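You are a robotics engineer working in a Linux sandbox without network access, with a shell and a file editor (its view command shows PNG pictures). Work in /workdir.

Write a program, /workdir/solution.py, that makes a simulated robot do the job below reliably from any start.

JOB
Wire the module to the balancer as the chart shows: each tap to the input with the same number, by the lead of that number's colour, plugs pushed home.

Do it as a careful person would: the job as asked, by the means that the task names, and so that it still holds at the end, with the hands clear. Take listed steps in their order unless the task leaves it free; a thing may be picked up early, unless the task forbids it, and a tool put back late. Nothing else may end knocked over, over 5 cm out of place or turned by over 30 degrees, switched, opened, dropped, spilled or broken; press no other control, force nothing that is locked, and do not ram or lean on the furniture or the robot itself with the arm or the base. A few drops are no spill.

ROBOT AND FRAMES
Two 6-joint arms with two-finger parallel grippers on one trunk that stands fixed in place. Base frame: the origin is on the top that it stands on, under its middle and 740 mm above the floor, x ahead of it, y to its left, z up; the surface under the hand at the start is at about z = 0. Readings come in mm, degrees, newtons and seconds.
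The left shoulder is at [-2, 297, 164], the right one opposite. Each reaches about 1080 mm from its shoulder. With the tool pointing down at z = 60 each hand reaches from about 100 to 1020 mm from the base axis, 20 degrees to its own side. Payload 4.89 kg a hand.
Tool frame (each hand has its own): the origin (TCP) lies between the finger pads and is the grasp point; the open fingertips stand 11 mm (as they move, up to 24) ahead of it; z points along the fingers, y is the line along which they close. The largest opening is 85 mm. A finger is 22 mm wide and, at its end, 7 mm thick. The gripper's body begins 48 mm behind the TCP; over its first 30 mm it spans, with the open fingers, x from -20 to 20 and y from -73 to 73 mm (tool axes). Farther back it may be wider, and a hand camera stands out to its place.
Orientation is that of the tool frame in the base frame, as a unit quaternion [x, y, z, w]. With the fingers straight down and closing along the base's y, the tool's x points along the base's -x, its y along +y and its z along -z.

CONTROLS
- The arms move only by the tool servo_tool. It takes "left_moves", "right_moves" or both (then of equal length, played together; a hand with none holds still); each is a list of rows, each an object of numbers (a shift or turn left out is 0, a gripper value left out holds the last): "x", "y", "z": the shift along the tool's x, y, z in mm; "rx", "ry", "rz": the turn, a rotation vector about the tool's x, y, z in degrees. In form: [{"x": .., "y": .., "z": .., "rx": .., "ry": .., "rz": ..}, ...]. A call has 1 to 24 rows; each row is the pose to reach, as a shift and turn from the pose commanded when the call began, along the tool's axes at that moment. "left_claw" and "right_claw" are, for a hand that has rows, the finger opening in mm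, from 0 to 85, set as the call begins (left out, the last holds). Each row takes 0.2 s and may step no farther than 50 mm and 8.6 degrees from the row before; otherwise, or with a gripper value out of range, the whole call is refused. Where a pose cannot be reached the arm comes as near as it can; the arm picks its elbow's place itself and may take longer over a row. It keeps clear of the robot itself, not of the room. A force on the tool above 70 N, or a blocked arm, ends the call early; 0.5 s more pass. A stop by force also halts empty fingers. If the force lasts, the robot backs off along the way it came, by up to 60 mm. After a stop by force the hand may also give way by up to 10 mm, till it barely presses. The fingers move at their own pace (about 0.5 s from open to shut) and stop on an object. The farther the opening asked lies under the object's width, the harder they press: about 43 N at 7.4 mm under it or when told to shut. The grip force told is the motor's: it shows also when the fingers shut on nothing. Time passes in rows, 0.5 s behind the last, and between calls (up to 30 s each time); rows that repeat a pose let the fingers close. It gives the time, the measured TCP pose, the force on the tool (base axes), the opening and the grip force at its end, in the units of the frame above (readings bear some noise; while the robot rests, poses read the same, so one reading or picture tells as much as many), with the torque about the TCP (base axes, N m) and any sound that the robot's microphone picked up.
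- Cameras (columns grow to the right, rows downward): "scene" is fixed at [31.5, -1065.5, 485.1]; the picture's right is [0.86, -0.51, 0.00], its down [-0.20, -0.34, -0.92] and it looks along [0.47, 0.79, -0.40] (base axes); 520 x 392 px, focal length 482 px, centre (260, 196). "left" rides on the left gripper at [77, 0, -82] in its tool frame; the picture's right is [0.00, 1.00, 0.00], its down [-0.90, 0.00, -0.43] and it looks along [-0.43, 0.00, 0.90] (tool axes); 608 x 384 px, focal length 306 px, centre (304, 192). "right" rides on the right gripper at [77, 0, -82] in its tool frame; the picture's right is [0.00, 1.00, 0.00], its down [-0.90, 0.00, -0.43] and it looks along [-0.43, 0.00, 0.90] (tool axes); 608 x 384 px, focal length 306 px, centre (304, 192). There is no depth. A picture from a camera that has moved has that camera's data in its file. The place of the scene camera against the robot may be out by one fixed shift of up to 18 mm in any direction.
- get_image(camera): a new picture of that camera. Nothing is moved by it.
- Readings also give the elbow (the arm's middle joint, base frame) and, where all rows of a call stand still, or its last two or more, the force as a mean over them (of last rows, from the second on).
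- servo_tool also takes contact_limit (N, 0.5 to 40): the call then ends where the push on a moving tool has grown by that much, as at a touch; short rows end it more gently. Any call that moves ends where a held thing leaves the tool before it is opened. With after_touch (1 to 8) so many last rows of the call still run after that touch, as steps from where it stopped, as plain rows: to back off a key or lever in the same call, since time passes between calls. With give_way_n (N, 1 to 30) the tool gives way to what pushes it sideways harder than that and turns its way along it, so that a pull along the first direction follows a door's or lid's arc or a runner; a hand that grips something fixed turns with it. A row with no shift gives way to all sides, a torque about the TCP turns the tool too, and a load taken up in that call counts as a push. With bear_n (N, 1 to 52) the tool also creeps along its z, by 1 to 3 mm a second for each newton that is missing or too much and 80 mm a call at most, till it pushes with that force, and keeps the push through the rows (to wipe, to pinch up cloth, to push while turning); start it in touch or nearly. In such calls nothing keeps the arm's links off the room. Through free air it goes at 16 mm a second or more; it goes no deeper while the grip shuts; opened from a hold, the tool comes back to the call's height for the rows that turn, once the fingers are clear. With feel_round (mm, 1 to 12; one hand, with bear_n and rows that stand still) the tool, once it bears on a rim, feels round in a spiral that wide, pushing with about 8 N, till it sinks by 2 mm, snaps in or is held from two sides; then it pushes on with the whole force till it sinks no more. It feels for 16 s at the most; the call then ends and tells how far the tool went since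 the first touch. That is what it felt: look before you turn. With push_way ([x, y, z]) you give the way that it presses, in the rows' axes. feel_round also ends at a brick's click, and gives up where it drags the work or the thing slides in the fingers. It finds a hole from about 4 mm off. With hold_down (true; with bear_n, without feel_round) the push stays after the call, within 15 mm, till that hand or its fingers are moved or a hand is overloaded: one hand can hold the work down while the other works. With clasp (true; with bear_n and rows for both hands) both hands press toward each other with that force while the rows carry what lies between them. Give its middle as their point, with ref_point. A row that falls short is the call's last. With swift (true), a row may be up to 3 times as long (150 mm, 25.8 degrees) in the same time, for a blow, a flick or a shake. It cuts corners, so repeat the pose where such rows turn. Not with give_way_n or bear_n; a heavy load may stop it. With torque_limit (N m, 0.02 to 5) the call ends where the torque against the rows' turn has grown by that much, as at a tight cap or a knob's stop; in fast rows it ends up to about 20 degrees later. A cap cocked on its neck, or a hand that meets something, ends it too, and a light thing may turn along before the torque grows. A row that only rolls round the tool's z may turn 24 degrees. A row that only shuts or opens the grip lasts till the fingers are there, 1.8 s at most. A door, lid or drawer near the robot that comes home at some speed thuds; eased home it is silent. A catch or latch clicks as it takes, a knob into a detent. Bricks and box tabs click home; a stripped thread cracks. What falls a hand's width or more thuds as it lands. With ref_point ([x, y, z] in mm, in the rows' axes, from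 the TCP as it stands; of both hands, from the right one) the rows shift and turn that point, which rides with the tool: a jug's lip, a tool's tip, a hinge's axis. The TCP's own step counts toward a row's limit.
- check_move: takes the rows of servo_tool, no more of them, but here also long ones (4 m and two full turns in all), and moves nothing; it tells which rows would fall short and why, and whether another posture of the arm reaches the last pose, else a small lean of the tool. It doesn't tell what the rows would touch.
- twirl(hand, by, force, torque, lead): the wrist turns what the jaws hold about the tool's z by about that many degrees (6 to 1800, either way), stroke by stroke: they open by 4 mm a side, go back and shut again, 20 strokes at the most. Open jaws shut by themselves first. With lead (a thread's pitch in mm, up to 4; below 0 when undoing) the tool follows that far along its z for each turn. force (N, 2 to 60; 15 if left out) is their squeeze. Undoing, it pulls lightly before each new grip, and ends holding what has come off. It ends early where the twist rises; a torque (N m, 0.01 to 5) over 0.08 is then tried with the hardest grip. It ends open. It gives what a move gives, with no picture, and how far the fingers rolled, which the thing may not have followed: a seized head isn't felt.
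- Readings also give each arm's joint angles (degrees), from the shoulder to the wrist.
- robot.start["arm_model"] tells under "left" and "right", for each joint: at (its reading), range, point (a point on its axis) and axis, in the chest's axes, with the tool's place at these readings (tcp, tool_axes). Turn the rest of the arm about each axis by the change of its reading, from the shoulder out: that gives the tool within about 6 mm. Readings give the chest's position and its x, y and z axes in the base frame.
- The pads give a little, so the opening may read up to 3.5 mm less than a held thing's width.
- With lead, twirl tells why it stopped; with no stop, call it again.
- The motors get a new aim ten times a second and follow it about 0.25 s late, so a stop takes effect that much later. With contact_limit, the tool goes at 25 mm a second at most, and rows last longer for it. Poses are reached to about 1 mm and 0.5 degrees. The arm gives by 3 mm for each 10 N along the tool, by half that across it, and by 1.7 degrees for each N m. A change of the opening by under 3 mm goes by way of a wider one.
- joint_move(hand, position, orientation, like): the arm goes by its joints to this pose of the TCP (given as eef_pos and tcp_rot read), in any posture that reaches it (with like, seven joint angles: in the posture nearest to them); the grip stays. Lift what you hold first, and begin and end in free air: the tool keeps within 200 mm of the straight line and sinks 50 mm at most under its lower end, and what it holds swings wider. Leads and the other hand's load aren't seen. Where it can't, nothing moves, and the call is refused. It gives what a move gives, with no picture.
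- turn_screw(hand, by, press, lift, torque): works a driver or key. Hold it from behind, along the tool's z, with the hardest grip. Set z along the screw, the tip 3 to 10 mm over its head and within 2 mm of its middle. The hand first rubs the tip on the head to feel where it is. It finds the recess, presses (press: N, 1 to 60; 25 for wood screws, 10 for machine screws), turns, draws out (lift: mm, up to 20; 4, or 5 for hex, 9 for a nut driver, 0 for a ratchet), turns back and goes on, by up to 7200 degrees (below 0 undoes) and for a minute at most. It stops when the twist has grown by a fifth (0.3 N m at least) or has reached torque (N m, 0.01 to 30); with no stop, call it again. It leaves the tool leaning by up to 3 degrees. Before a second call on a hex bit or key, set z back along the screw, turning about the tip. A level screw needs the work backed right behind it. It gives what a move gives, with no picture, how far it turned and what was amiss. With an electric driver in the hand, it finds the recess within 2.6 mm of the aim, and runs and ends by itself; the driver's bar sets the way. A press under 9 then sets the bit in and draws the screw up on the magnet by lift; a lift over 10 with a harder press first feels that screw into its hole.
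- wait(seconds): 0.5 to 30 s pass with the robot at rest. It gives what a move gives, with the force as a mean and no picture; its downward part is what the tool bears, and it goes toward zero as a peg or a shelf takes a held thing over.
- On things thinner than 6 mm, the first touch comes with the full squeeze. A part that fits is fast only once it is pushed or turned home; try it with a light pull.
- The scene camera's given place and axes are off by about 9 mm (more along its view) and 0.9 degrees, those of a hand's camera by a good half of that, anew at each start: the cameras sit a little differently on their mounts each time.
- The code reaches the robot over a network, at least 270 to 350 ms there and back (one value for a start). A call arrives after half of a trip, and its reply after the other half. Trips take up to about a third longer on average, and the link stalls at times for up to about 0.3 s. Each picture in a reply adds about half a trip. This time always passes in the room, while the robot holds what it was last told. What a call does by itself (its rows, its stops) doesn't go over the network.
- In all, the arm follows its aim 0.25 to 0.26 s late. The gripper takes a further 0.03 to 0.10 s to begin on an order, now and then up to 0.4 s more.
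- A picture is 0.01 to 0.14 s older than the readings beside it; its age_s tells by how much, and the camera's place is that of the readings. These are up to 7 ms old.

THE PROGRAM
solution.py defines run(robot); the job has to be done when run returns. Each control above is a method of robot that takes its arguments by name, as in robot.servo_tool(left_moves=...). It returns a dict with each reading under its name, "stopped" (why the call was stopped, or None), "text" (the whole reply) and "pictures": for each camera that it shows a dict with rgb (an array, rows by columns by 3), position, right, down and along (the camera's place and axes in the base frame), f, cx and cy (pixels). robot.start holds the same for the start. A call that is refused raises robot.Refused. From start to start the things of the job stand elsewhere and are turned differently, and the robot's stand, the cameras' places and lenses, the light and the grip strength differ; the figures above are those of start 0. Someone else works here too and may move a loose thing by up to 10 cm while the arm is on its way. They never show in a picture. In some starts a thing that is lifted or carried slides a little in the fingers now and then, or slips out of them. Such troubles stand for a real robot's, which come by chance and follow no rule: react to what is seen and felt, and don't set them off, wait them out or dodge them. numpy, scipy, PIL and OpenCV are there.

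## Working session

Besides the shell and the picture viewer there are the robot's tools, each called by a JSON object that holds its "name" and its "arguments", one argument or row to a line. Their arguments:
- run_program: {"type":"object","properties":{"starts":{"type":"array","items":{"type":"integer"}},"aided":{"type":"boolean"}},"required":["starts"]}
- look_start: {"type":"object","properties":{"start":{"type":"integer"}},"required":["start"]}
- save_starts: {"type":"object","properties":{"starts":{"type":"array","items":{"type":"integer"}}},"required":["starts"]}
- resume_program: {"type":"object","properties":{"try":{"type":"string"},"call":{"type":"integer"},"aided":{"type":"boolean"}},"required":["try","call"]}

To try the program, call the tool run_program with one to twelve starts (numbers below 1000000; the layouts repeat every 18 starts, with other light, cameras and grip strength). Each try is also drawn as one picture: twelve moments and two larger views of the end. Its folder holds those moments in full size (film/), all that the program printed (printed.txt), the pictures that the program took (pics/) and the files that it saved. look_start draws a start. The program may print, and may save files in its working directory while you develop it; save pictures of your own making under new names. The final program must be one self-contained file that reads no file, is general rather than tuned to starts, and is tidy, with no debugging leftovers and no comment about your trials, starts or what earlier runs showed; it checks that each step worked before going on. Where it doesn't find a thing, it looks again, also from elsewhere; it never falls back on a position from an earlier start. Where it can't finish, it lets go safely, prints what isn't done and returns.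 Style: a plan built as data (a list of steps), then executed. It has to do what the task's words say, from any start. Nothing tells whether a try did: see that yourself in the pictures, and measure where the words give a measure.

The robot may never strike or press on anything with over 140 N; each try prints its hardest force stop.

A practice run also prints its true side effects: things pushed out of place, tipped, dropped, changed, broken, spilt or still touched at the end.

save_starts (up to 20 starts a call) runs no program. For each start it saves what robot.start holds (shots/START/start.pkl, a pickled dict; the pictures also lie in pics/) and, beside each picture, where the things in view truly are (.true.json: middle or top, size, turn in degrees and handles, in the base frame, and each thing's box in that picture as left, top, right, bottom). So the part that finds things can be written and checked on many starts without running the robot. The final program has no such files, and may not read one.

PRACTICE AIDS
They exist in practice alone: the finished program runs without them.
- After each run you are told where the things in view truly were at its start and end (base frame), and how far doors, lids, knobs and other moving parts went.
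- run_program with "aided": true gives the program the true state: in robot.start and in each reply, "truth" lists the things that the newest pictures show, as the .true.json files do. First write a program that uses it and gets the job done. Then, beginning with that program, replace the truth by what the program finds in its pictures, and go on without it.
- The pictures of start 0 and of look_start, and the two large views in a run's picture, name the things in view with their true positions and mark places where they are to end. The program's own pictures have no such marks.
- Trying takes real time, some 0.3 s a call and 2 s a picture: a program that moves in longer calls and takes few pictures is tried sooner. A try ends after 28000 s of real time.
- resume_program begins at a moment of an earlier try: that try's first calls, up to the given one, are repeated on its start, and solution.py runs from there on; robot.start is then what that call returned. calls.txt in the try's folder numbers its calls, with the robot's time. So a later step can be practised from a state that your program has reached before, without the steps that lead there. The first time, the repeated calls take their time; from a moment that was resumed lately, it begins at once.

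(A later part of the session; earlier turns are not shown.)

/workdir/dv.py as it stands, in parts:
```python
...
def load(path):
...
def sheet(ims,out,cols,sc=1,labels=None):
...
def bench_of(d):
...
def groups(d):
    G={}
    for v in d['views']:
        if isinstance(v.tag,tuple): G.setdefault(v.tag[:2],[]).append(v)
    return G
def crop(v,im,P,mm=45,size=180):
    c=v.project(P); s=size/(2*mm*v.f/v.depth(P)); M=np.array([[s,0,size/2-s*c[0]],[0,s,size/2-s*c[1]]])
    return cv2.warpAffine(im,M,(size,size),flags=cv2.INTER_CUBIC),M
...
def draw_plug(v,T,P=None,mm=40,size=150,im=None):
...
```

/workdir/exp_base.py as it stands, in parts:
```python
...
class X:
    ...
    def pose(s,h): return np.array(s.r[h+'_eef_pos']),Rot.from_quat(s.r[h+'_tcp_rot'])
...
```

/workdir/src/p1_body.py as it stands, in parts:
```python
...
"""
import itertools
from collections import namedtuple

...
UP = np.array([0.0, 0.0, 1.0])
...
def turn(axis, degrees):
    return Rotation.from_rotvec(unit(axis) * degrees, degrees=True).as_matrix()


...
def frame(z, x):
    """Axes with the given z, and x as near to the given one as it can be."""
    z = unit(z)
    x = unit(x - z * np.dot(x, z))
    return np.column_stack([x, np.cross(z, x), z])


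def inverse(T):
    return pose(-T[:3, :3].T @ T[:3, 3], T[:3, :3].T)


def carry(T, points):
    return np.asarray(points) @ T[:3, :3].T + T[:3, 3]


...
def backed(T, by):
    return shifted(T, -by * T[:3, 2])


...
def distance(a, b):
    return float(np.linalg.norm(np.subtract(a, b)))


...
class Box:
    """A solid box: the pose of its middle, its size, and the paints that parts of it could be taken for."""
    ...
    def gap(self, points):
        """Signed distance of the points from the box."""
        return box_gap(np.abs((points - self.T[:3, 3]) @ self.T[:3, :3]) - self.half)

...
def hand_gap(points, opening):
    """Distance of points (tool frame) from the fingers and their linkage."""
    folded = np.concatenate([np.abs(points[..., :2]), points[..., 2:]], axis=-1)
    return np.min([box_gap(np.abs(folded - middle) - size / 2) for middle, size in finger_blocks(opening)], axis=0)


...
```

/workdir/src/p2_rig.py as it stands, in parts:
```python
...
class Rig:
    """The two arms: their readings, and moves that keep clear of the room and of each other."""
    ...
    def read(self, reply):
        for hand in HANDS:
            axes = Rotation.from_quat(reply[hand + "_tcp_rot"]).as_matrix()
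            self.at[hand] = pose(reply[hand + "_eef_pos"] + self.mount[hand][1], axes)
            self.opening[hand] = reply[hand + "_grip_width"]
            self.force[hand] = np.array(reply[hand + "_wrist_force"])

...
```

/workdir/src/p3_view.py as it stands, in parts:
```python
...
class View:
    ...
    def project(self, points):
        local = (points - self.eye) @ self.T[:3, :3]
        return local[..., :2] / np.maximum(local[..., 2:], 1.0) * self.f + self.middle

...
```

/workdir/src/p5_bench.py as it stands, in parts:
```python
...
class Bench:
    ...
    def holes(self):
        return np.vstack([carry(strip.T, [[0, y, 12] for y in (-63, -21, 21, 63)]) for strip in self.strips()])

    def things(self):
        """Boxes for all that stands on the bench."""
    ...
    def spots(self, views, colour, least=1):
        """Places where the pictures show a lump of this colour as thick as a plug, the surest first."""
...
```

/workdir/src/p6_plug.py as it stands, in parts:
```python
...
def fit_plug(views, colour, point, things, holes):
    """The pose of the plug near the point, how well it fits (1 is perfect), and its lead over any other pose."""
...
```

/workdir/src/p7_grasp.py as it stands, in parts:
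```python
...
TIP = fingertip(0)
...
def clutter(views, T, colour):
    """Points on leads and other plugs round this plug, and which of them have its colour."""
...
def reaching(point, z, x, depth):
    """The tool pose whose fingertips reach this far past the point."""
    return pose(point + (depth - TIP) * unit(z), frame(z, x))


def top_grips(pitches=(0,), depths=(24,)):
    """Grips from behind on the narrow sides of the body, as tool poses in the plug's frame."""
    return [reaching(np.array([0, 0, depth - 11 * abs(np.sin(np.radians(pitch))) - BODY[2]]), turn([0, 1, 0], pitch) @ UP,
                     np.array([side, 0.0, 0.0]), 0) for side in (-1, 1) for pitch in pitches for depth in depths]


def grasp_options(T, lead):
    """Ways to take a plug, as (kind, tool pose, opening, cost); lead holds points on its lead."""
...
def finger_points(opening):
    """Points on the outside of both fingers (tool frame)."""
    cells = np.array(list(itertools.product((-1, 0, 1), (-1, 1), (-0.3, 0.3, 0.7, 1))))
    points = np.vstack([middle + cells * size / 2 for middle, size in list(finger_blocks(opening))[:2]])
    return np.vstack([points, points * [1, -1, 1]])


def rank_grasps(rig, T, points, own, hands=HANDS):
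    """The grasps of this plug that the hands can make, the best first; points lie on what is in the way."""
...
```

```bash
cd /workdir && cat src/p7_grasp.py dv.py t3.py e2.py build.py lib.py
```

```text
# ---------------------------------------------------------------- grasps

TIP = fingertip(0)
WIDTHS = {"top": (11.3, 14.0), "pin": (2.6, 5.2), "body": (10.5, 19.0), "lead": (1.2, 7.5)}
Grasp = namedtuple("Grasp", "merit kind hand T opening")


def clutter(views, T, colour):
    """Points on leads and other plugs round this plug, and which of them have its colour."""
    points = np.mgrid[-60:61:2, -60:61:2, 2.5:72:2].reshape(3, -1).T + [T[0, 3], T[1, 3], max(T[2, 3] - 36, 0)]
    parts = [Box(T, 2 * BODY + 3), Box(T @ pose([0, 0, 25]), [7, 7, 21])]
    votes, explained = np.zeros((len(points), 8), np.uint8), np.ones(len(points), bool)
    for view in views:
        seen, shares = view.sees(points, 0), view.sample(view.shares, view.project(points))
        keep = ~seen | (shares[:, BACKDROP] < 90)
        points, votes, explained, seen, shares = (a[keep] for a in (points, votes, explained, seen, shares))
        shares[:, PAINT_INDEX["yellow"]] += shares[:, PAINT_INDEX["gold"]]
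        votes += (shares[:, :8] > 140) & seen[:, None]
        explained &= ~seen | np.any([np.isfinite(part.hit(view.eye, points - view.eye)[0]) for part in parts], axis=0)
    keep = (votes.max(axis=1) >= 2) & (votes.sum(axis=1) >= len(views)) & ~explained
    keep &= np.min([part.gap(points) for part in parts], axis=0) > 1.5
    return points[keep], votes[keep].argmax(axis=1) == PAINT_INDEX[colour]


def reaching(point, z, x, depth):
    """The tool pose whose fingertips reach this far past the point."""
    return pose(point + (depth - TIP) * unit(z), frame(z, x))


def top_grips(pitches=(0,), depths=(24,)):
    """Grips from behind on the narrow sides of the body, as tool poses in the plug's frame."""
    return [reaching(np.array([0, 0, depth - 11 * abs(np.sin(np.radians(pitch))) - BODY[2]]), turn([0, 1, 0], pitch) @ UP,
                     np.array([side, 0.0, 0.0]), 0) for side in (-1, 1) for pitch in pitches for depth in depths]


def grasp_options(T, lead):
    """Ways to take a plug, as (kind, tool pose, opening, cost); lead holds points on its lead."""
    pin, options = T[:3, 2], []
    for grip in top_grips((0, -16, 16, -32, 32), (24, 18, 14)):
        cost = 2.5 * (grip[0, 0] > 0) + 5 * abs(grip[0, 2]) + 0.2 * abs(grip[2, 3] + 16)
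        options += [("top", T @ grip, opening, cost + 0.2 * (23 - opening)) for opening in (23, 19)]
    if abs(pin[2]) < 0.8:
        square = frame(pin, -UP)[:, 0]
        for roll, pitch in itertools.product((0, -14, 14, -28, 28, -42, 42), (0, -14, 14, -28, 28)):
            z = turn(pin, roll) @ turn(np.cross(pin, square), pitch) @ square
            for along, depth, opening in itertools.product((29, 32.5), (3.6, 5.2, 8), (17, 11)):
                cost = 2 + 0.04 * abs(pitch) + 0.5 * (along - 29) + 0.8 * max(5.2 - depth, 0) + 0.25 * (17 - opening)
                options.append(("pin", reaching(carry(T, [0, 0, along]), z, -pin, depth), opening, cost))
    for axis, along in ((1, 0), (1, -10), (0, -9)):
        if abs(T[2, axis]) < 0.6:
            z = frame(T[:3, axis], -UP)[:, 0]
            options += [("body", reaching(carry(T, [0, 0, along]), z, side * np.cross(T[:3, axis], z), depth), 25, 11)
                        for side in (-1, 1) for depth in (5, 2)]
    boot = carry(T, [17, 0, BOOT_AT])
    for point in lead[::max(len(lead) // 60, 1)]:
        near = lead[np.linalg.norm(lead - point, axis=1) < 9]
        if len(near) >= 10:
            point = near.mean(axis=0)
            _, extent, (way, *_) = np.linalg.svd(near - point, full_matrices=False)
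            if extent[1] < 0.55 * extent[0] and abs(way[2]) < 0.8:
                options += [("lead", reaching(point, -UP, side * way, depth), 13, 12 + 0.06 * distance(point, boot) - 0.3 * depth)
                            for side in (-1, 1) for depth in (7, 4, 1.5)]
    return options


def finger_points(opening):
    """Points on the outside of both fingers (tool frame)."""
    cells = np.array(list(itertools.product((-1, 0, 1), (-1, 1), (-0.3, 0.3, 0.7, 1))))
    points = np.vstack([middle + cells * size / 2 for middle, size in list(finger_blocks(opening))[:2]])
    return np.vstack([points, points * [1, -1, 1]])


def rank_grasps(rig, T, points, own, hands=HANDS):
    """The grasps of this plug that the hands can make, the best first; points lie on what is in the way."""
    things = [solid for solid in rig.solids if solid.gap(T[:3, 3]) < 140]
    plug = carry(T, np.vstack([np.mgrid[-1:1.1:0.5, -1:1.1:0.5, -1:1.1:0.25].reshape(3, -1).T * BODY, BOOT_POINTS[:4]]))
    rated = []
    for kind, tool, opening, cost in grasp_options(T, points[own]):
        slant = np.degrees(np.arccos(np.clip(-tool[2, 2], -1, 1)))
        fingers = carry(tool, finger_points(opening))
        floor = fingers[:, 2].min()
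        room = min([thing.gap(fingers).min() for thing in things] + [9])
        if slant > 52 or floor < 0.6 or room < 0.8:
            continue
        back = inverse(tool)
        if kind in ("pin", "lead"):
            body = carry(back, plug)
            if min(hand_gap(body, 4).min(), hand_gap(body, opening).min()) < 1.2:
                continue
        local = carry(back, points)
        local, same = (a[(np.abs(local[:, 0]) < 19) & (local[:, 2] < TIP + 4)] for a in (local, own))
        if kind == "lead":
            local = local[~same | (np.abs(local[:, 1]) > 5)]
        gaps = np.sort(np.append(hand_gap(local, opening), [9, 9, 9]))
        caught = (np.abs(local[:, 0]) < 11.5) & (np.abs(local[:, 1]) < opening / 2) & (local[:, 2] < TIP - 0.5)
        merit = min(gaps[2], 3) + 1.2 * min(room, 3) - cost - 0.07 * slant
        merit -= 7 * min(np.sum(gaps < 0) / 14, 1.5) + 13 * min(caught.sum() / 8, 1)
        rated.append((merit, kind, tool, opening))
    rated = sorted(rated, key=lambda option: -option[0])
    grasps = []
    for hand, kind in itertools.product(hands, WIDTHS):
        best = [option for option in rated if option[1] == kind][:80]
        if best:
            tools = np.array([option[2] for option in best])
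            clear = np.all([rig.gap(hand, tools @ pose([0, 0, -by]), 20, -1) > 0 for by in (0, 25, 60)], axis=0)
            far = 0.004 * distance(T[:3, 3], SHOULDER * [1, -SIDE[hand], 0])
            grasps += [Grasp(merit - far, kind, hand, tool, opening)
                       for (merit, _, tool, opening), ok in zip(best, clear) if ok]
    return sorted(grasps, key=lambda grasp: -grasp.merit)
from lib import *
import pickle
def load(path):
    d=pickle.load(open(path,'rb')); vs=[]
    for x in d['views']:
        v=View.__new__(View); v.__dict__.update(x); vs.append(v)
        if 'png' in x: v.rgb=cv2.imdecode(x['png'],1)
    for h in HANDS:
        m=[np.median(v.rgb[:240:4,::4],axis=(0,1)) for v in vs[:13] if v.hand==h]
        for v in vs:
            if v.hand==h and not hasattr(v,'mat'): v.mat=np.median(m,axis=0)
    d['views']=vs; return d
def sheet(ims,out,cols,sc=1,labels=None):
    ims=[cv2.resize(np.ascontiguousarray(i),None,fx=sc,fy=sc,interpolation=cv2.INTER_CUBIC if sc>1 else cv2.INTER_AREA) for i in ims]
    H=max(i.shape[0] for i in ims);W=max(i.shape[1] for i in ims)
    rows=(len(ims)+cols-1)//cols
    M=np.zeros((rows*H,cols*W,3),np.uint8)
    for k,i in enumerate(ims):
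        if i.ndim==2: i=np.dstack([i]*3)
        i=i.copy()
        if labels: cv2.putText(i,str(labels[k]),(3,12),0,0.4,(255,0,255),1)
        M[k//cols*H:k//cols*H+i.shape[0],k%cols*W:k%cols*W+i.shape[1]]=i
    cv2.imwrite(out,M[...,::-1])
def ortho(v,x0,x1,y0,y1,z,res=1.0,grid=50):
    xs=np.arange(x1,x0,-res); ys=np.arange(y1,y0,-res)
    X,Y=np.meshgrid(xs,ys,indexing='ij')
    p=v.project(np.dstack([X,Y,np.full_like(X,z)])).astype(np.float32)
    im=cv2.remap(v.rgb,p[...,0],p[...,1],cv2.INTER_CUBIC)
    if grid:
        for x in range(int(np.ceil(x0/grid))*grid,int(x1),grid):
            r=int((x1-x)/res); im[min(r,len(xs)-1),::4]=(255,0,0); cv2.putText(im,str(x),(0,r),0,0.35,(255,255,0),1)
        for y in range(int(np.ceil(y0/grid))*grid,int(y1),grid):
            c=int((y1-y)/res); im[::4,min(c,len(ys)-1)]=(255,0,0); cv2.putText(im,str(y),(c,im.shape[0]-3),0,0.35,(255,255,0),1)
    return im
def draw_box(im,v,b,col=(255,0,255),sc=1):
    c=b.corners()
    for i in range(8):
        for j in range(i+1,8):
            if bin(i^j).count('1')==1:
                P=c[i]+np.linspace(0,1,12)[:,None]*(c[j]-c[i]); P=P[v.depth(P)>20]
                if len(P)>1: cv2.polylines(im,[np.round(((v.project(P)+.5)*sc-.5)*16).astype(np.int32)],False,col,1,cv2.LINE_AA,4)
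import json,glob
def truth(s):
    out=[]
    for f in sorted(glob.glob(f'/workdir/shots/{s%18}/pics/*.true.json')):
        t=json.load(open(f)); t=t if isinstance(t,list) else t['things']
        for x in t:
            if 'plug' in x['name'] and not any(distance(x['centre'],o['centre'])<3 for o in out): out.append(x)
    return out
def scatter(sets,xr,yr,size=600,step=(.1,.1)):
    im=np.full((size,size,3),235,np.uint8)
    fx=lambda x:((x-xr[0])/(xr[1]-xr[0])*(size-1)); fy=lambda y:((yr[1]-y)/(yr[1]-yr[0])*(size-1))
    for x in np.arange(np.ceil(xr[0]/step[0])*step[0],xr[1],step[0]): im[:,int(fx(x))]=200; cv2.putText(im,f'{x:.2g}' if abs(x)>1e-6 else '0',(int(fx(x)),size-3),0,.35,(0,0,0))
    for y in np.arange(np.ceil(yr[0]/step[1])*step[1],yr[1],step[1]): im[int(fy(y))]=200; cv2.putText(im,f'{y:.2g}' if abs(y)>1e-6 else '0',(0,int(fy(y))),0,.35,(0,0,0))
    for x,y,c in sets:
        X=np.clip(fx(x),0,size-2).astype(int);Y=np.clip(fy(y),0,size-2).astype(int)
        for a in (0,1):
            for b in (0,1): im[Y+a,X+b]=c
    return im
PAINT=dict(black=(0,0,0),brown=(120,70,30),red=(230,0,0),orange=(255,130,0),yellow=(220,220,0),green=(0,170,0),blue=(0,0,255),white=(255,0,255),gold=(0,230,230),mat=(130,160,190),teal=(0,110,110),grey=(140,140,140))

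def bench_of(d):
    class R: solids=[]
    b=Bench(R()); b.rows=d['rows']; b.chart=d.get('chart'); b.furnish(); V=d['views']
    for h in HANDS:
        b.tables[h]=paint_table(np.median(np.vstack([v.rgb[:240:4,::4].reshape(-1,3) for v in V[:13] if v.hand==h]),axis=0))
    b.see=lambda vs:[(interpret(v,b.things(),b.tables[v.hand]),v)[1] for v in vs]
    v=b.see([v for v in V if v.tag=='chart'][:1])
    if v and b.chart is None:
        b.try_looks=lambda h,P:v
        try: b.order=b.read_chart()
        except Trouble as t: b.order=t
    return b
def groups(d):
    G={}
    for v in d['views']:
        if isinstance(v.tag,tuple): G.setdefault(v.tag[:2],[]).append(v)
    return G
def crop(v,im,P,mm=45,size=180):
    c=v.project(P); s=size/(2*mm*v.f/v.depth(P)); M=np.array([[s,0,size/2-s*c[0]],[0,s,size/2-s*c[1]]])
    return cv2.warpAffine(im,M,(size,size),flags=cv2.INTER_CUBIC),M
def show(v):
    pal=np.array([PAINT[k] for k in PAINTS]+[(200,200,200)],float)
    return np.clip(v.shares/255.@pal+(1-v.shares.sum(2,keepdims=True)/255.)*255,0,255).astype(np.uint8)
np.set_printoptions(precision=2,suppress=True,linewidth=200)

def from_png(f,hand):
    j=json.load(open(f[:-3]+'json')); j['rgb']=cv2.imread(f)[...,::-1].copy()
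    class R: at={h:np.eye(4) for h in HANDS}; opening={h:0 for h in HANDS}; mount={h:(np.eye(4),np.zeros(3)) for h in HANDS}; mat={}
    return View(hand,j,R)
def draw_plug(v,T,P=None,mm=40,size=150,im=None):
    im,M=crop(v,v.rgb if im is None else im,T[:3,3] if P is None else P,mm,size); im=im.copy()
    px=lambda Q:np.round((v.project(carry(T,np.array(Q,float)))@M[:,:2].T+M[:,2])*16).astype(np.int32)
    c=Box(np.eye(4),2*BODY).corners(); eye=carry(inverse(T),v.eye); hid=int(np.argmin(c@np.sign(eye)))
    for i in range(8):
        for j in range(i+1,8):
            if bin(i^j).count('1')==1 and hid not in(i,j): cv2.polylines(im,[px([c[i],c[j]])],False,(255,0,255),1,cv2.LINE_AA,4)
    cv2.polylines(im,[px([[0,0,16],[0,0,34]])],False,(0,255,255),1,cv2.LINE_AA,4); cv2.polylines(im,[px([[7.5,0,8],[20,0,8]])],False,(0,255,0),1,cv2.LINE_AA,4)
    return im
from dv import *
import time,sys,pickle
ims=[];lab=[];from collections import Counter; C=Counter()
def draw_grasp(v,T,g,pts,own,mm=50,size=180):
    im,M=crop(v,v.rgb,T[:3,3],mm,size); im=draw_plug(v,T,None,mm,size)
    px=lambda Q:np.round((v.project(Q)@M[:,:2].T+M[:,2])).astype(np.int32)
    for (x,y),o in zip(px(pts)[::3],own[::3]):
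        if 0<=x<size and 0<=y<size: im[y,x]=(255,255,255) if o else (0,255,255)
    if g:
      for s in(-1,1): cv2.polylines(im,[px(carry(g.T,[[x,s*(g.opening/2+y),TIP] for x,y in((-11,0),(11,0),(11,6.5),(-11,6.5))]))],True,(255,0,0),1)
    return im
for s in map(int,sys.argv[1:]):
  d=load(f'runs/010_start{s}/data.pkl'); b=bench_of(d); rig=Rig.__new__(Rig); rig.solids=b.rig.solids; line=''
  for key,V in groups(d).items():
    b.see(V); sp=[x for x in b.spots(V,key[0],2) if distance(x[0][:2],V[0].tag[2][:2])<45]
    if not sp: continue
    f=fit_plug(V,key[0],sp[0][0],b.things(),b.holes())
    if f.quality<.62: line+=f'{key} q{f.quality:.2f}; '
    if f.quality<.5: continue
    t=time.process_time(); pts,own=clutter(V,f.T,key[0]); t1=time.process_time(); G=rank_grasps(rig,f.T,pts,own); t2=time.process_time()
    g=G[0] if G else None; C[g.kind if g else None]+=1
    if not g or g.merit<-1.5:
      ims+=[draw_grasp(v,f.T,g,pts,own) for v in V[:2]]; lab+=[f'{s} {key[0]} {g and g.kind} {g and round(g.merit,1)}',f'{g and g.hand} {g and round(np.degrees(np.arccos(-g.T[2,2])))}']
  print(s,line,round(t1-t,2),round(t2-t1,2))
print(C); sheet(ims,'v/a.png',10,1,lab)

def pack(v,tag):
    d={k:x for k,x in v.__dict__.items() if k not in('shares','known_depth','faces','rgb')}; d['png']=cv2.imencode('.png',v.rgb)[1]; d['tag']=tag; return d
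def run(robot):
    import pickle,time
    rig=Rig(robot); b=Bench(rig); out=[]
    views=b.find_boxes(); out+=[pack(v,'cal') for v in views]
    x,y=b.rows['balancer'][:2]
    h='left' if y>0 else 'right'
    out+=[pack(v,'chart') for v in b.try_looks(h,[looking(np.array([x+200,y,480]),32),looking(np.array([x+60,y,330]),60)])]
    for h in ('right','left'):
        s=SIDE[h]
        sv=b.try_looks(h,b.side_looks(s)+[looking(np.array([x+20,y+s*200,330]),-5),looking(np.array([x+130,y+s*290,270]),0)]); out+=[pack(v,'side') for v in sv]
        for c in (COLOURS[:4] if s>0 else COLOURS[4:]):
            sp=b.spots(sv,c)
            for k,(p,sc) in enumerate(sp[:2]):
                vs=[]
                try:
                    for _ in range(3): vs.append(b.close_look(h,p,vs))
                except Trouble as t: print(c,k,p.round(),t)
                out+=[pack(v,(c,k,p,sc)) for v in vs]
    pickle.dump(dict(views=out,rows=b.rows,mounts=rig.mount),open('data.pkl','wb'))
import sys,glob
parts=sorted(glob.glob('/workdir/src/p*.py'))+sys.argv[1:]
open('/workdir/solution.py','w').write(''.join(open(p).read() for p in parts))
import glob as _g
for _p in sorted(_g.glob('/workdir/src/p*.py')): exec(compile(open(_p).read(),_p,'exec'))
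```

View /workdir/start0/pics/000_scene.png

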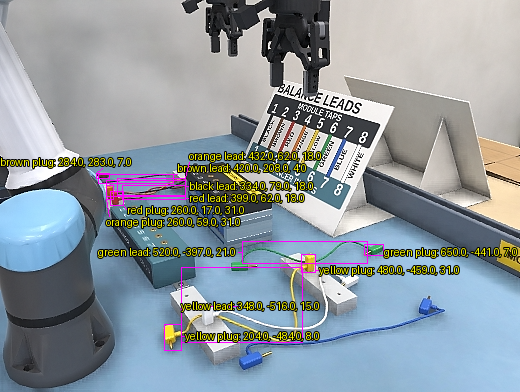

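```bash
cd /workdir && cat > t4.py <<'EOF'
from dv import *
import time,sys,pickle
out=[]
for s in (0,3,4,5,12,14,16,17):
  d=load(f'runs/010_start{s}/data.pkl'); b=bench_of(d)
  for key,V in groups(d).items():
    b.see(V); sp=[x for x in b.spots(V,key[0],2) if distance(x[0][:2],V[0].tag[2][:2])<45]
    if not sp: continue
    f=fit_plug(V,key[0],sp[0][0],b.things(),b.holes())
    if f.quality<.5: continue
    pts,own=clutter(V,f.T,key[0])
    out.append(dict(s=s,key=key,T=f.T,q=f.quality,lead=f.lead,pts=pts,own=own,solids=b.rig.solids))
    for v in V: del v.shares, v.known_depth
pickle.dump(out,open('fits.pkl','wb'))
for o in out[:40]: print(o['s'],o['key'],o['T'][:3,3],'pin z %.2f boot z %.2f y z %.2f'%(o['T'][2,2],o['T'][2,0],o['T'][2,1]),len(o['pts']),o['own'].sum())
EOF
time python3 t4.py
```

```text
0 ('yellow', 0) [ 207.72 -473.75    7.24] pin z 0.07 boot z 0.18 y z 0.98 574 411
0 ('yellow', 1) [ 480.16 -457.67   40.85] pin z -1.00 boot z 0.04 y z 0.02 977 462
0 ('green', 0) [ 392.63 -354.85    6.97] pin z 0.02 boot z -0.12 y z 0.99 178 178
0 ('blue', 0) [ 285.33 -586.89    6.22] pin z 0.02 boot z -0.01 y z 1.00 109 109
0 ('blue', 1) [ 596.44 -624.01    6.34] pin z 0.01 boot z -0.11 y z -0.99 253 253
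0 ('white', 0) [ 539.66 -501.49    7.2 ] pin z 0.02 boot z 0.22 y z -0.97 150 150
0 ('black', 0) [222.84 110.57   6.14] pin z 0.02 boot z -0.01 y z 1.00 440 296
0 ('black', 1) [503.99 104.19  39.77] pin z -1.00 boot z -0.00 y z 0.01 442 104
0 ('brown', 0) [537.91 179.81   9.9 ] pin z -0.15 boot z 0.15 y z -0.98 363 300
0 ('brown', 1) [293.2  278.89   6.49] pin z 0.05 boot z 0.09 y z 0.99 252 228
0 ('red', 0) [536.72  30.96  19.08] pin z -0.53 boot z 0.76 y z -0.38 2718 280
0 ('red', 1) [260.8   18.28  39.87] pin z -1.00 boot z 0.02 y z -0.01 564 145
0 ('orange', 0) [526.67  41.9    7.67] pin z 0.01 boot z 0.99 y z 0.14 2805 270
0 ('orange', 1) [260.71  59.99  40.74] pin z -1.00 boot z 0.02 y z -0.02 1215 176
3 ('yellow', 0) [ 528.96 -282.23    6.27] pin z 0.02 boot z -0.12 y z -0.99 652 639
3 ('yellow', 1) [ 225.84 -248.76   11.11] pin z 0.30 boot z 0.29 y z 0.91 170 41
3 ('green', 0) [ 258.11 -154.2     8.96] pin z -0.15 boot z -0.03 y z 0.99 353 341
3 ('green', 1) [ 534.48 -181.63    6.41] pin z 0.04 boot z 0.05 y z -1.00 277 274
3 ('blue', 0) [ 221.95 -400.5     6.19] pin z 0.04 boot z 0.09 y z 1.00 286 286
3 ('blue', 1) [ 531.91 -426.58    5.86] pin z 0.03 boot z 0.01 y z -1.00 137 137
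3 ('white', 0) [ 449.33 -327.91    9.77] pin z 0.15 boot z -0.50 y z 0.85 235 228
3 ('white', 1) [ 142.15 -219.53    6.37] pin z 0.05 boot z 0.00 y z 1.00 164 164
3 ('black', 0) [568.23 297.19   5.02] pin z 0.07 boot z 0.16 y z -0.99 2607 614
3 ('black', 1) [259.7  301.16  38.94] pin z -1.00 boot z 0.04 y z -0.04 1279 153
3 ('brown', 0) [486.1  408.1    7.22] pin z 0.04 boot z 0.28 y z -0.96 384 331
3 ('brown', 1) [259.87 342.93  39.17] pin z -1.00 boot z 0.07 y z -0.04 555 72
3 ('red', 0) [333.19  81.99   6.77] pin z 0.02 boot z 0.17 y z 0.98 435 407
3 ('red', 1) [488.06 161.41  10.38] pin z -0.05 boot z 0.08 y z -1.00 933 834
3 ('orange', 0) [544.58 294.43   6.57] pin z 0.03 boot z -0.10 y z -0.99 1632 309
3 ('orange', 1) [259.84 258.82  39.69] pin z -1.00 boot z 0.06 y z 0.01 884 191
4 ('yellow', 0) [192.68 -55.98   6.55] pin z 0.03 boot z -0.20 y z 0.98 1264 636
4 ('yellow', 1) [480.17 -59.18  39.68] pin z -1.00 boot z 0.06 y z 0.01 644 103
4 ('green', 0) [334.36  38.06   6.03] pin z 0.04 boot z 0.07 y z -1.00 16 16
4 ('green', 1) [190.63  97.55   5.94] pin z 0.02 boot z 0.04 y z 1.00 146 122
4 ('blue', 0) [ 543.98 -147.28   12.7 ] pin z -0.35 boot z -0.19 y z 0.92 275 275
4 ('blue', 1) [ 225.02 -196.42    6.01] pin z 0.05 boot z -0.04 y z 1.00 202 201
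4 ('white', 0) [422.89   1.49   5.88] pin z 0.02 boot z -0.01 y z -1.00 360 316
4 ('white', 1) [126.52  -4.13   6.05] pin z 0.03 boot z 0.08 y z 1.00 243 111
4 ('black', 0) [260.92 501.18  39.1 ] pin z -1.00 boot z 0.05 y z -0.04 1544 63
4 ('black', 1) [576.56 498.72   6.14] pin z 0.07 boot z -0.01 y z -1.00 2385 228
real	1m46.550s
user	2m0.210s
sys	0m3.013s
```

```bash
cd /workdir && cat > t5.py <<'EOF'
from dv import *
import pickle
from collections import Counter
F=pickle.load(open('fits.pkl','rb'))
rig=Rig.__new__(Rig)
def why(o):
    T=o['T'];points,own=o['pts'],o['own'];rig.solids=o['solids']
    things = [solid for solid in rig.solids if solid.gap(T[:3, 3]) < 140]
    plug = carry(T, np.vstack([np.mgrid[-1:1.1:0.5, -1:1.1:0.5, -1:1.1:0.25].reshape(3, -1).T * BODY, BOOT_POINTS[:4]]))
    C=Counter()
    for kind, tool, opening, cost in grasp_options(T, points[own]):
        if kind not in('pin','top'): continue
        slant = np.degrees(np.arccos(np.clip(-tool[2, 2], -1, 1)))
        fingers = carry(tool, finger_points(opening))
        floor = fingers[:, 2].min()
        room = min([thing.gap(fingers).min() for thing in things] + [9])
        if slant>52: C[kind,'slant']+=1; continue
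        if floor<.6: C[kind,'floor']+=1; continue
        if room<.8: C[kind,'room']+=1; continue
        back = inverse(tool)
        if kind in ("pin", "lead"):
            body = carry(back, plug)
            if min(hand_gap(body, 4).min(), hand_gap(body, opening).min()) < 1.2: C[kind,'body']+=1; continue
        C[kind,'ok']+=1
    return dict(C)
for o in F[:22]:
    rig.solids=o['solids']; G=rank_grasps(rig,o['T'],o['pts'],o['own'])
    best={k:max([round(g.merit,1) for g in G if g.kind==k],default=None) for k in WIDTHS}
    print(o['s'],o['key'],o['T'][:3,3].round(),{k:(None if v is None else float(v)) for k,v in best.items()},{k[0][0]+k[1]:v for k,v in why(o).items() if k[1]!='slant'})
EOF
python3 t5.py
```

```text
0 ('yellow', 0) [ 208. -474.    7.] {'top': None, 'pin': -3.9, 'body': -28.3, 'lead': None} {'pok': 46, 'pbody': 8, 'pfloor': 366}
0 ('yellow', 1) [ 480. -458.   41.] {'top': -9.4, 'pin': None, 'body': -19.2, 'lead': -5.3} {'tok': 60}
0 ('green', 0) [ 393. -355.    7.] {'top': None, 'pin': 3.2, 'body': None, 'lead': -6.6} {'pok': 18, 'pfloor': 400, 'pbody': 2}
0 ('blue', 0) [ 285. -587.    6.] {'top': None, 'pin': 3.4, 'body': None, 'lead': None} {'pok': 13, 'pfloor': 407}
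0 ('blue', 1) [ 596. -624.    6.] {'top': None, 'pin': 2.3, 'body': -34.3, 'lead': -16.6} {'pok': 12, 'pfloor': 408}
0 ('white', 0) [ 540. -501.    7.] {'top': None, 'pin': None, 'body': -10.0, 'lead': -6.5} {'proom': 20, 'pfloor': 400}
0 ('black', 0) [223. 111.   6.] {'top': None, 'pin': 2.3, 'body': None, 'lead': -6.8} {'pok': 13, 'pfloor': 407}
0 ('black', 1) [504. 104.  40.] {'top': 3.3, 'pin': None, 'body': -6.6, 'lead': -38.5} {'tok': 60}
0 ('brown', 0) [538. 180.  10.] {'top': None, 'pin': None, 'body': -30.2, 'lead': -14.5} {'pfloor': 394, 'pbody': 2}
0 ('brown', 1) [293. 279.   6.] {'top': None, 'pin': 3.3, 'body': -20.9, 'lead': -7.6} {'pok': 20, 'pfloor': 396, 'pbody': 4}
0 ('red', 0) [537.  31.  19.] {'top': -30.9, 'pin': None, 'body': -41.7, 'lead': -11.4} {'tok': 24, 'pfloor': 288}
0 ('red', 1) [261.  18.  40.] {'top': 4.7, 'pin': None, 'body': -6.2, 'lead': -6.8} {'tok': 60}
0 ('orange', 0) [527.  42.   8.] {'top': None, 'pin': -0.1, 'body': None, 'lead': -26.6} {'pok': 22, 'pfloor': 396, 'pbody': 2}
0 ('orange', 1) [261.  60.  41.] {'top': -5.2, 'pin': None, 'body': -11.0, 'lead': -21.1} {'tok': 60}
3 ('yellow', 0) [ 529. -282.    6.] {'top': None, 'pin': -1.5, 'body': -10.3, 'lead': -15.2} {'pok': 14, 'pfloor': 405, 'pbody': 1}
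3 ('yellow', 1) [ 226. -249.   11.] {'top': None, 'pin': -4.9, 'body': None, 'lead': -6.9} {'proom': 176, 'pok': 122, 'pbody': 50}
3 ('green', 0) [ 258. -154.    9.] {'top': None, 'pin': None, 'body': None, 'lead': -8.0} {'pfloor': 396}
3 ('green', 1) [ 534. -182.    6.] {'top': None, 'pin': 2.3, 'body': -36.0, 'lead': -6.9} {'pok': 19, 'pfloor': 399, 'pbody': 2}
3 ('blue', 0) [ 222. -400.    6.] {'top': None, 'pin': 1.1, 'body': -9.9, 'lead': -7.9} {'pok': 14, 'pfloor': 404, 'pbody': 2}
3 ('blue', 1) [ 532. -427.    6.] {'top': None, 'pin': 2.6, 'body': -9.5, 'lead': -6.6} {'pok': 12, 'pfloor': 408}
3 ('white', 0) [ 449. -328.   10.] {'top': None, 'pin': None, 'body': None, 'lead': -6.9} {'proom': 232, 'pfloor': 164}
3 ('white', 1) [ 142. -220.    6.] {'top': None, 'pin': 1.8, 'body': -8.1, 'lead': -6.6} {'pok': 22, 'pfloor': 396, 'pbody': 2}
```

```bash
cd /workdir && python3 - <<'EOF'
import re
s=open('src/p7_grasp.py').read()
a=s.index('def grasp_options'); b=s.index('def finger_points')
new='''def off_the_mat(tool, opening):
    """The tool pose, drawn back as far as it takes for the fingertips to clear the mat, and how far that is."""
    lowest = carry(tool, finger_points(opening))[:, 2].min()
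    by = max(0.9 - lowest, 0) / max(-tool[2, 2], 0.1)
    return backed(tool, by), by


def grasp_options(T, lead):
    """Ways to take a plug, as (kind, tool pose, opening, cost); lead holds points on its lead."""
    pin, options = T[:3, 2], []
    for grip in top_grips((0, -16, 16, -32, 32), (24, 18, 14)):
        cost = 2.5 * (grip[0, 0] > 0) + 5 * abs(grip[0, 2]) + 0.2 * abs(grip[2, 3] + 16)
        options += [("top", T @ grip, opening, cost + 0.2 * (23 - opening)) for opening in (23, 19)]
    if abs(pin[2]) < 0.8:
        square, upright = frame(pin, -UP)[:, 0], np.degrees(np.arcsin(pin[2]))
        for roll, pitch in itertools.product((0, -12, 12, -25, 25, -40, 40), (0, upright, -14, 14, -28, 28)):
            z = turn(pin, roll) @ turn(np.cross(pin, square), pitch) @ square
            for along, depth, opening in itertools.product((29, 32.5), (3.5, 7), (17, 11)):
                tool, by = off_the_mat(reaching(carry(T, [0, 0, along]), z, -pin, depth), opening)
                cost = 2 + 0.04 * abs(pitch) + 0.5 * (along - 29) + 0.8 * max(5 - depth + by, 0) + 0.25 * (17 - opening)
                if depth - by > 2.2:
                    options.append(("pin", tool, opening, cost))
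    for axis, along, side in itertools.product((0, 1), (0, -9), (-1, 1)):
        if abs(T[2, axis]) < 0.6 and (axis, along) != (0, 0):
            z = frame(T[:3, axis], -UP)[:, 0]
            tool, by = off_the_mat(reaching(carry(T, [0, 0, along]), z, side * np.cross(T[:3, axis], z), 5), 25)
            options += [("body", backed(tool, more), 25, 11 + 0.3 * (by + more)) for more in (0, 3) if by + more < 6]
    boot = carry(T, [17, 0, BOOT_AT])
    for point in lead[::max(len(lead) // 60, 1)]:
        near = lead[np.linalg.norm(lead - point, axis=1) < 9]
        if len(near) >= 10:
            point = near.mean(axis=0)
            _, extent, (way, *_) = np.linalg.svd(near - point, full_matrices=False)
            if extent[1] < 0.55 * extent[0] and abs(way[2]) < 0.8:
                for side, depth in itertools.product((-1, 1), (7, 3)):
                    tool, by = off_the_mat(reaching(point, -UP, side * way, depth), 13)
                    options.append(("lead", tool, 13, 12 + 0.06 * distance(point, boot) - 0.3 * (depth - by)))
    return options


'''
s=s[:a]+new+s[b:]
s=s.replace('''        floor = fingers[:, 2].min()
''','').replace("if slant > 52 or floor < 0.6 or room < 0.8:","if slant > 52 or fingers[:, 2].min() < 0.6 or room < 0.8:")
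s=s.replace('def finger_points','@functools.cache\ndef finger_points')
open('src/p7_grasp.py','w').write(s)
s=open('src/p1_body.py').read().replace('import itertools\n','import functools\nimport itertools\n'); open('src/p1_body.py','w').write(s)
EOF
cat > t5.py <<'EOF'
from dv import *
import pickle,time,sys
from collections import Counter
F=pickle.load(open('fits.pkl','rb'))
rig=Rig.__new__(Rig); C=Counter(); low=[]; t=time.process_time()
for o in F:
    rig.solids=o['solids']; G=rank_grasps(rig,o['T'],o['pts'],o['own']); g=G[0] if G else None; C[g and g.kind]+=1
    if not g or g.merit<-2: low.append((o,g))
print(C,len(low),(time.process_time()-t)/len(F))
def draw_grasp(v,T,g,pts,own,mm=50,size=180):
    im,M=crop(v,v.rgb,T[:3,3],mm,size); im=draw_plug(v,T,None,mm,size)
    px=lambda Q:np.round((v.project(Q)@M[:,:2].T+M[:,2])).astype(np.int32)
    for (x,y),o in zip(px(pts)[::3],own[::3]):
        if 0<=x<size and 0<=y<size: im[y,x]=(255,255,255) if o else (0,255,255)
    if g:
      for s in(-1,1): cv2.polylines(im,[px(carry(g.T,[[x,s*(g.opening/2+y),TIP] for x,y in((-11,0),(11,0),(11,6.5),(-11,6.5))]))],True,(255,0,0),1)
    return im
ims=[];lab=[];D={}
a,b=map(int,sys.argv[1:3])
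for o,g in low[a:b]:
    if o['s'] not in D: D={o['s']:groups(load(f"runs/010_start{o['s']}/data.pkl"))}
    V=D[o['s']][o['key']]
    ims+=[draw_grasp(v,o['T'],g,o['pts'],o['own'],50,200) for v in V[:2]]; lab+=[f"{o['s']} {o['key'][0]} {g and g.kind} {g and round(g.merit,1)}",f'{g and g.hand} {g and round(np.degrees(np.arccos(-g.T[2,2])))}']
sheet(ims,'v/a.png',8,1,lab)
EOF
python3 t5.py 0 20
```

```text
Counter({'pin': 63, 'top': 27, 'lead': 23, 'body': 4}) 50 0.20720121405982905
```

View /workdir/v/a.png

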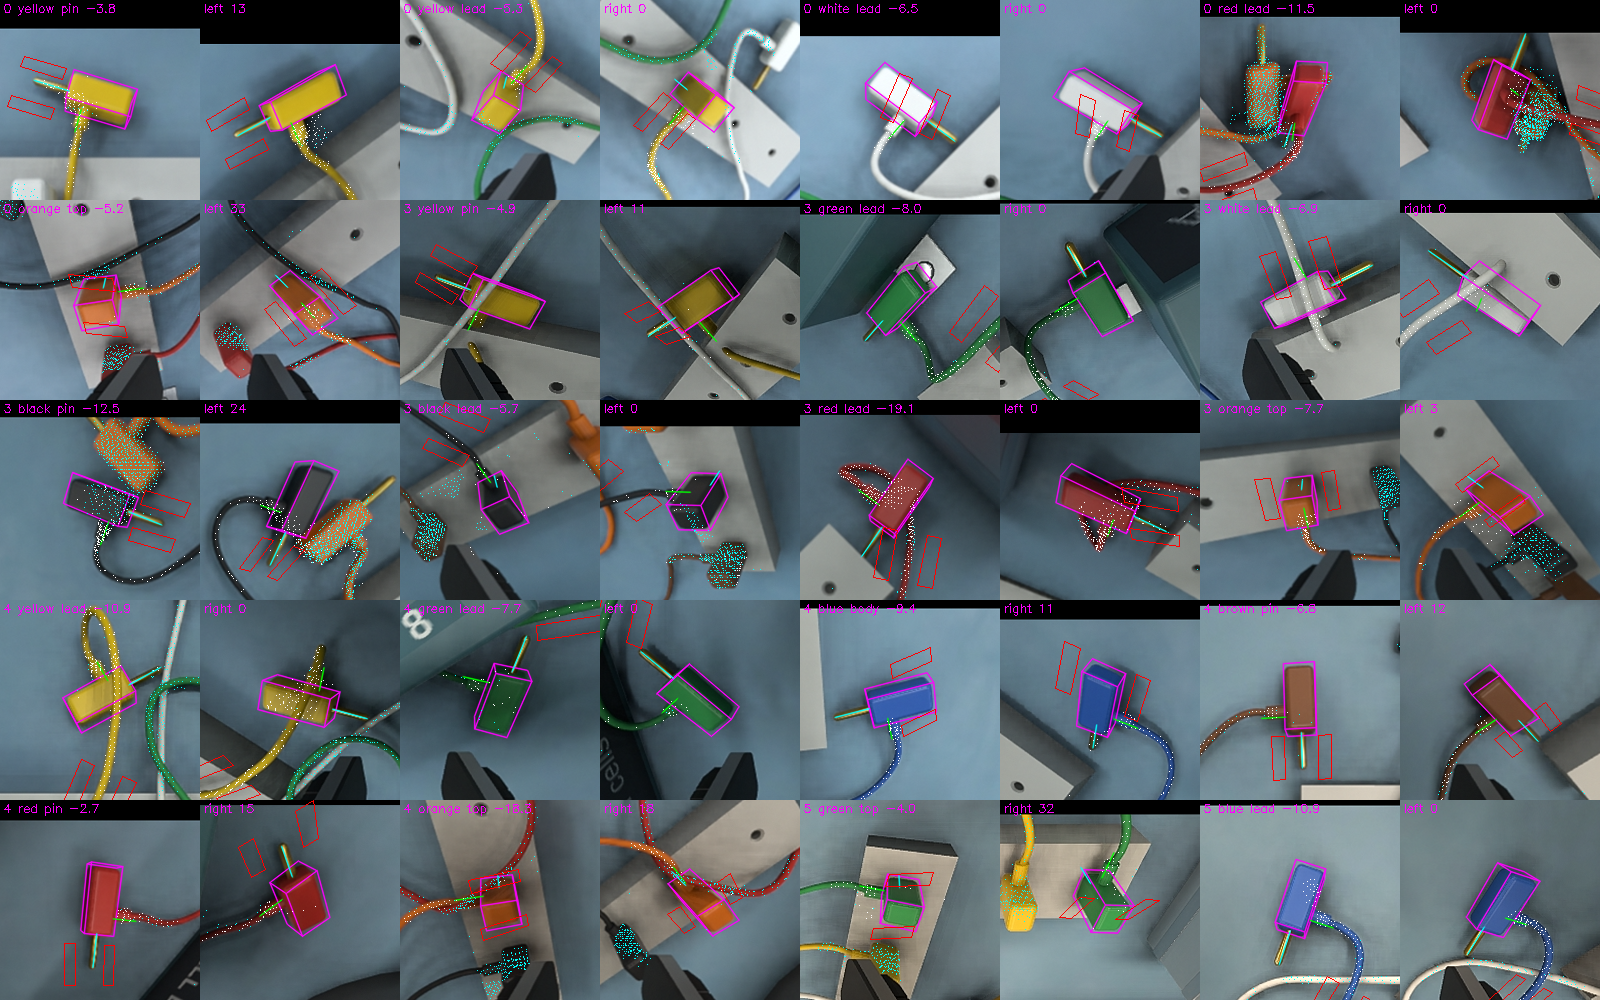

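```bash
cd /workdir && python3 - <<'EOF'
s=open('src/p7_grasp.py').read()
s=s.replace('''                tool, by = off_the_mat(reaching(carry(T, [0, 0, along]), z, -pin, depth), opening)
                cost = 2 + 0.04 * abs(pitch) + 0.5 * (along - 29) + 0.8 * max(5 - depth + by, 0) + 0.25 * (17 - opening)
                if depth - by > 2.2:
                    options.append(("pin", tool, opening, cost))
''','''                tool, _ = off_the_mat(reaching(carry(T, [0, 0, along]), z, -pin, depth), opening)
                held = carry(inverse(tool) @ T, PIN_POINTS)
                hold = np.sort(np.minimum(TIP - held[:, 2], 5) * (np.abs(held[:, 0]) < 11.5))[-4:]
                if hold.min() > 1.6:
                    options.append(("pin", tool, opening, 6 + 0.04 * abs(pitch) + 0.5 * (along - 29) - 0.8 * hold.mean()
                                    + 0.25 * (17 - opening)))
''')
s=s.replace("itertools.product((29, 32.5), (3.5, 7), (17, 11))","itertools.product((29, 31, 33), (3.5, 7), (17, 11))")
s=s.replace('''    rated = []
    for kind, tool, opening, cost in grasp_options(T, points[own]):
''','''    options, rated = grasp_options(T, points[own]), []
    apart = ~own | (Box(T @ pose([12, 0, BOOT_AT]), [16, 4, 4]).gap(points) > 5)
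    apart &= Box(T, 2 * BODY).gap(points) > np.where(own, 5, 3)
    points, own = points[apart], own[apart]
    for kind, tool, opening, cost in options:
''')
open('src/p7_grasp.py','w').write(s)
EOF
python3 t5.py 0 20
```

```text
Counter({'pin': 60, 'top': 27, 'lead': 24, 'body': 5, None: 1}) 46 0.34181418336752134
```

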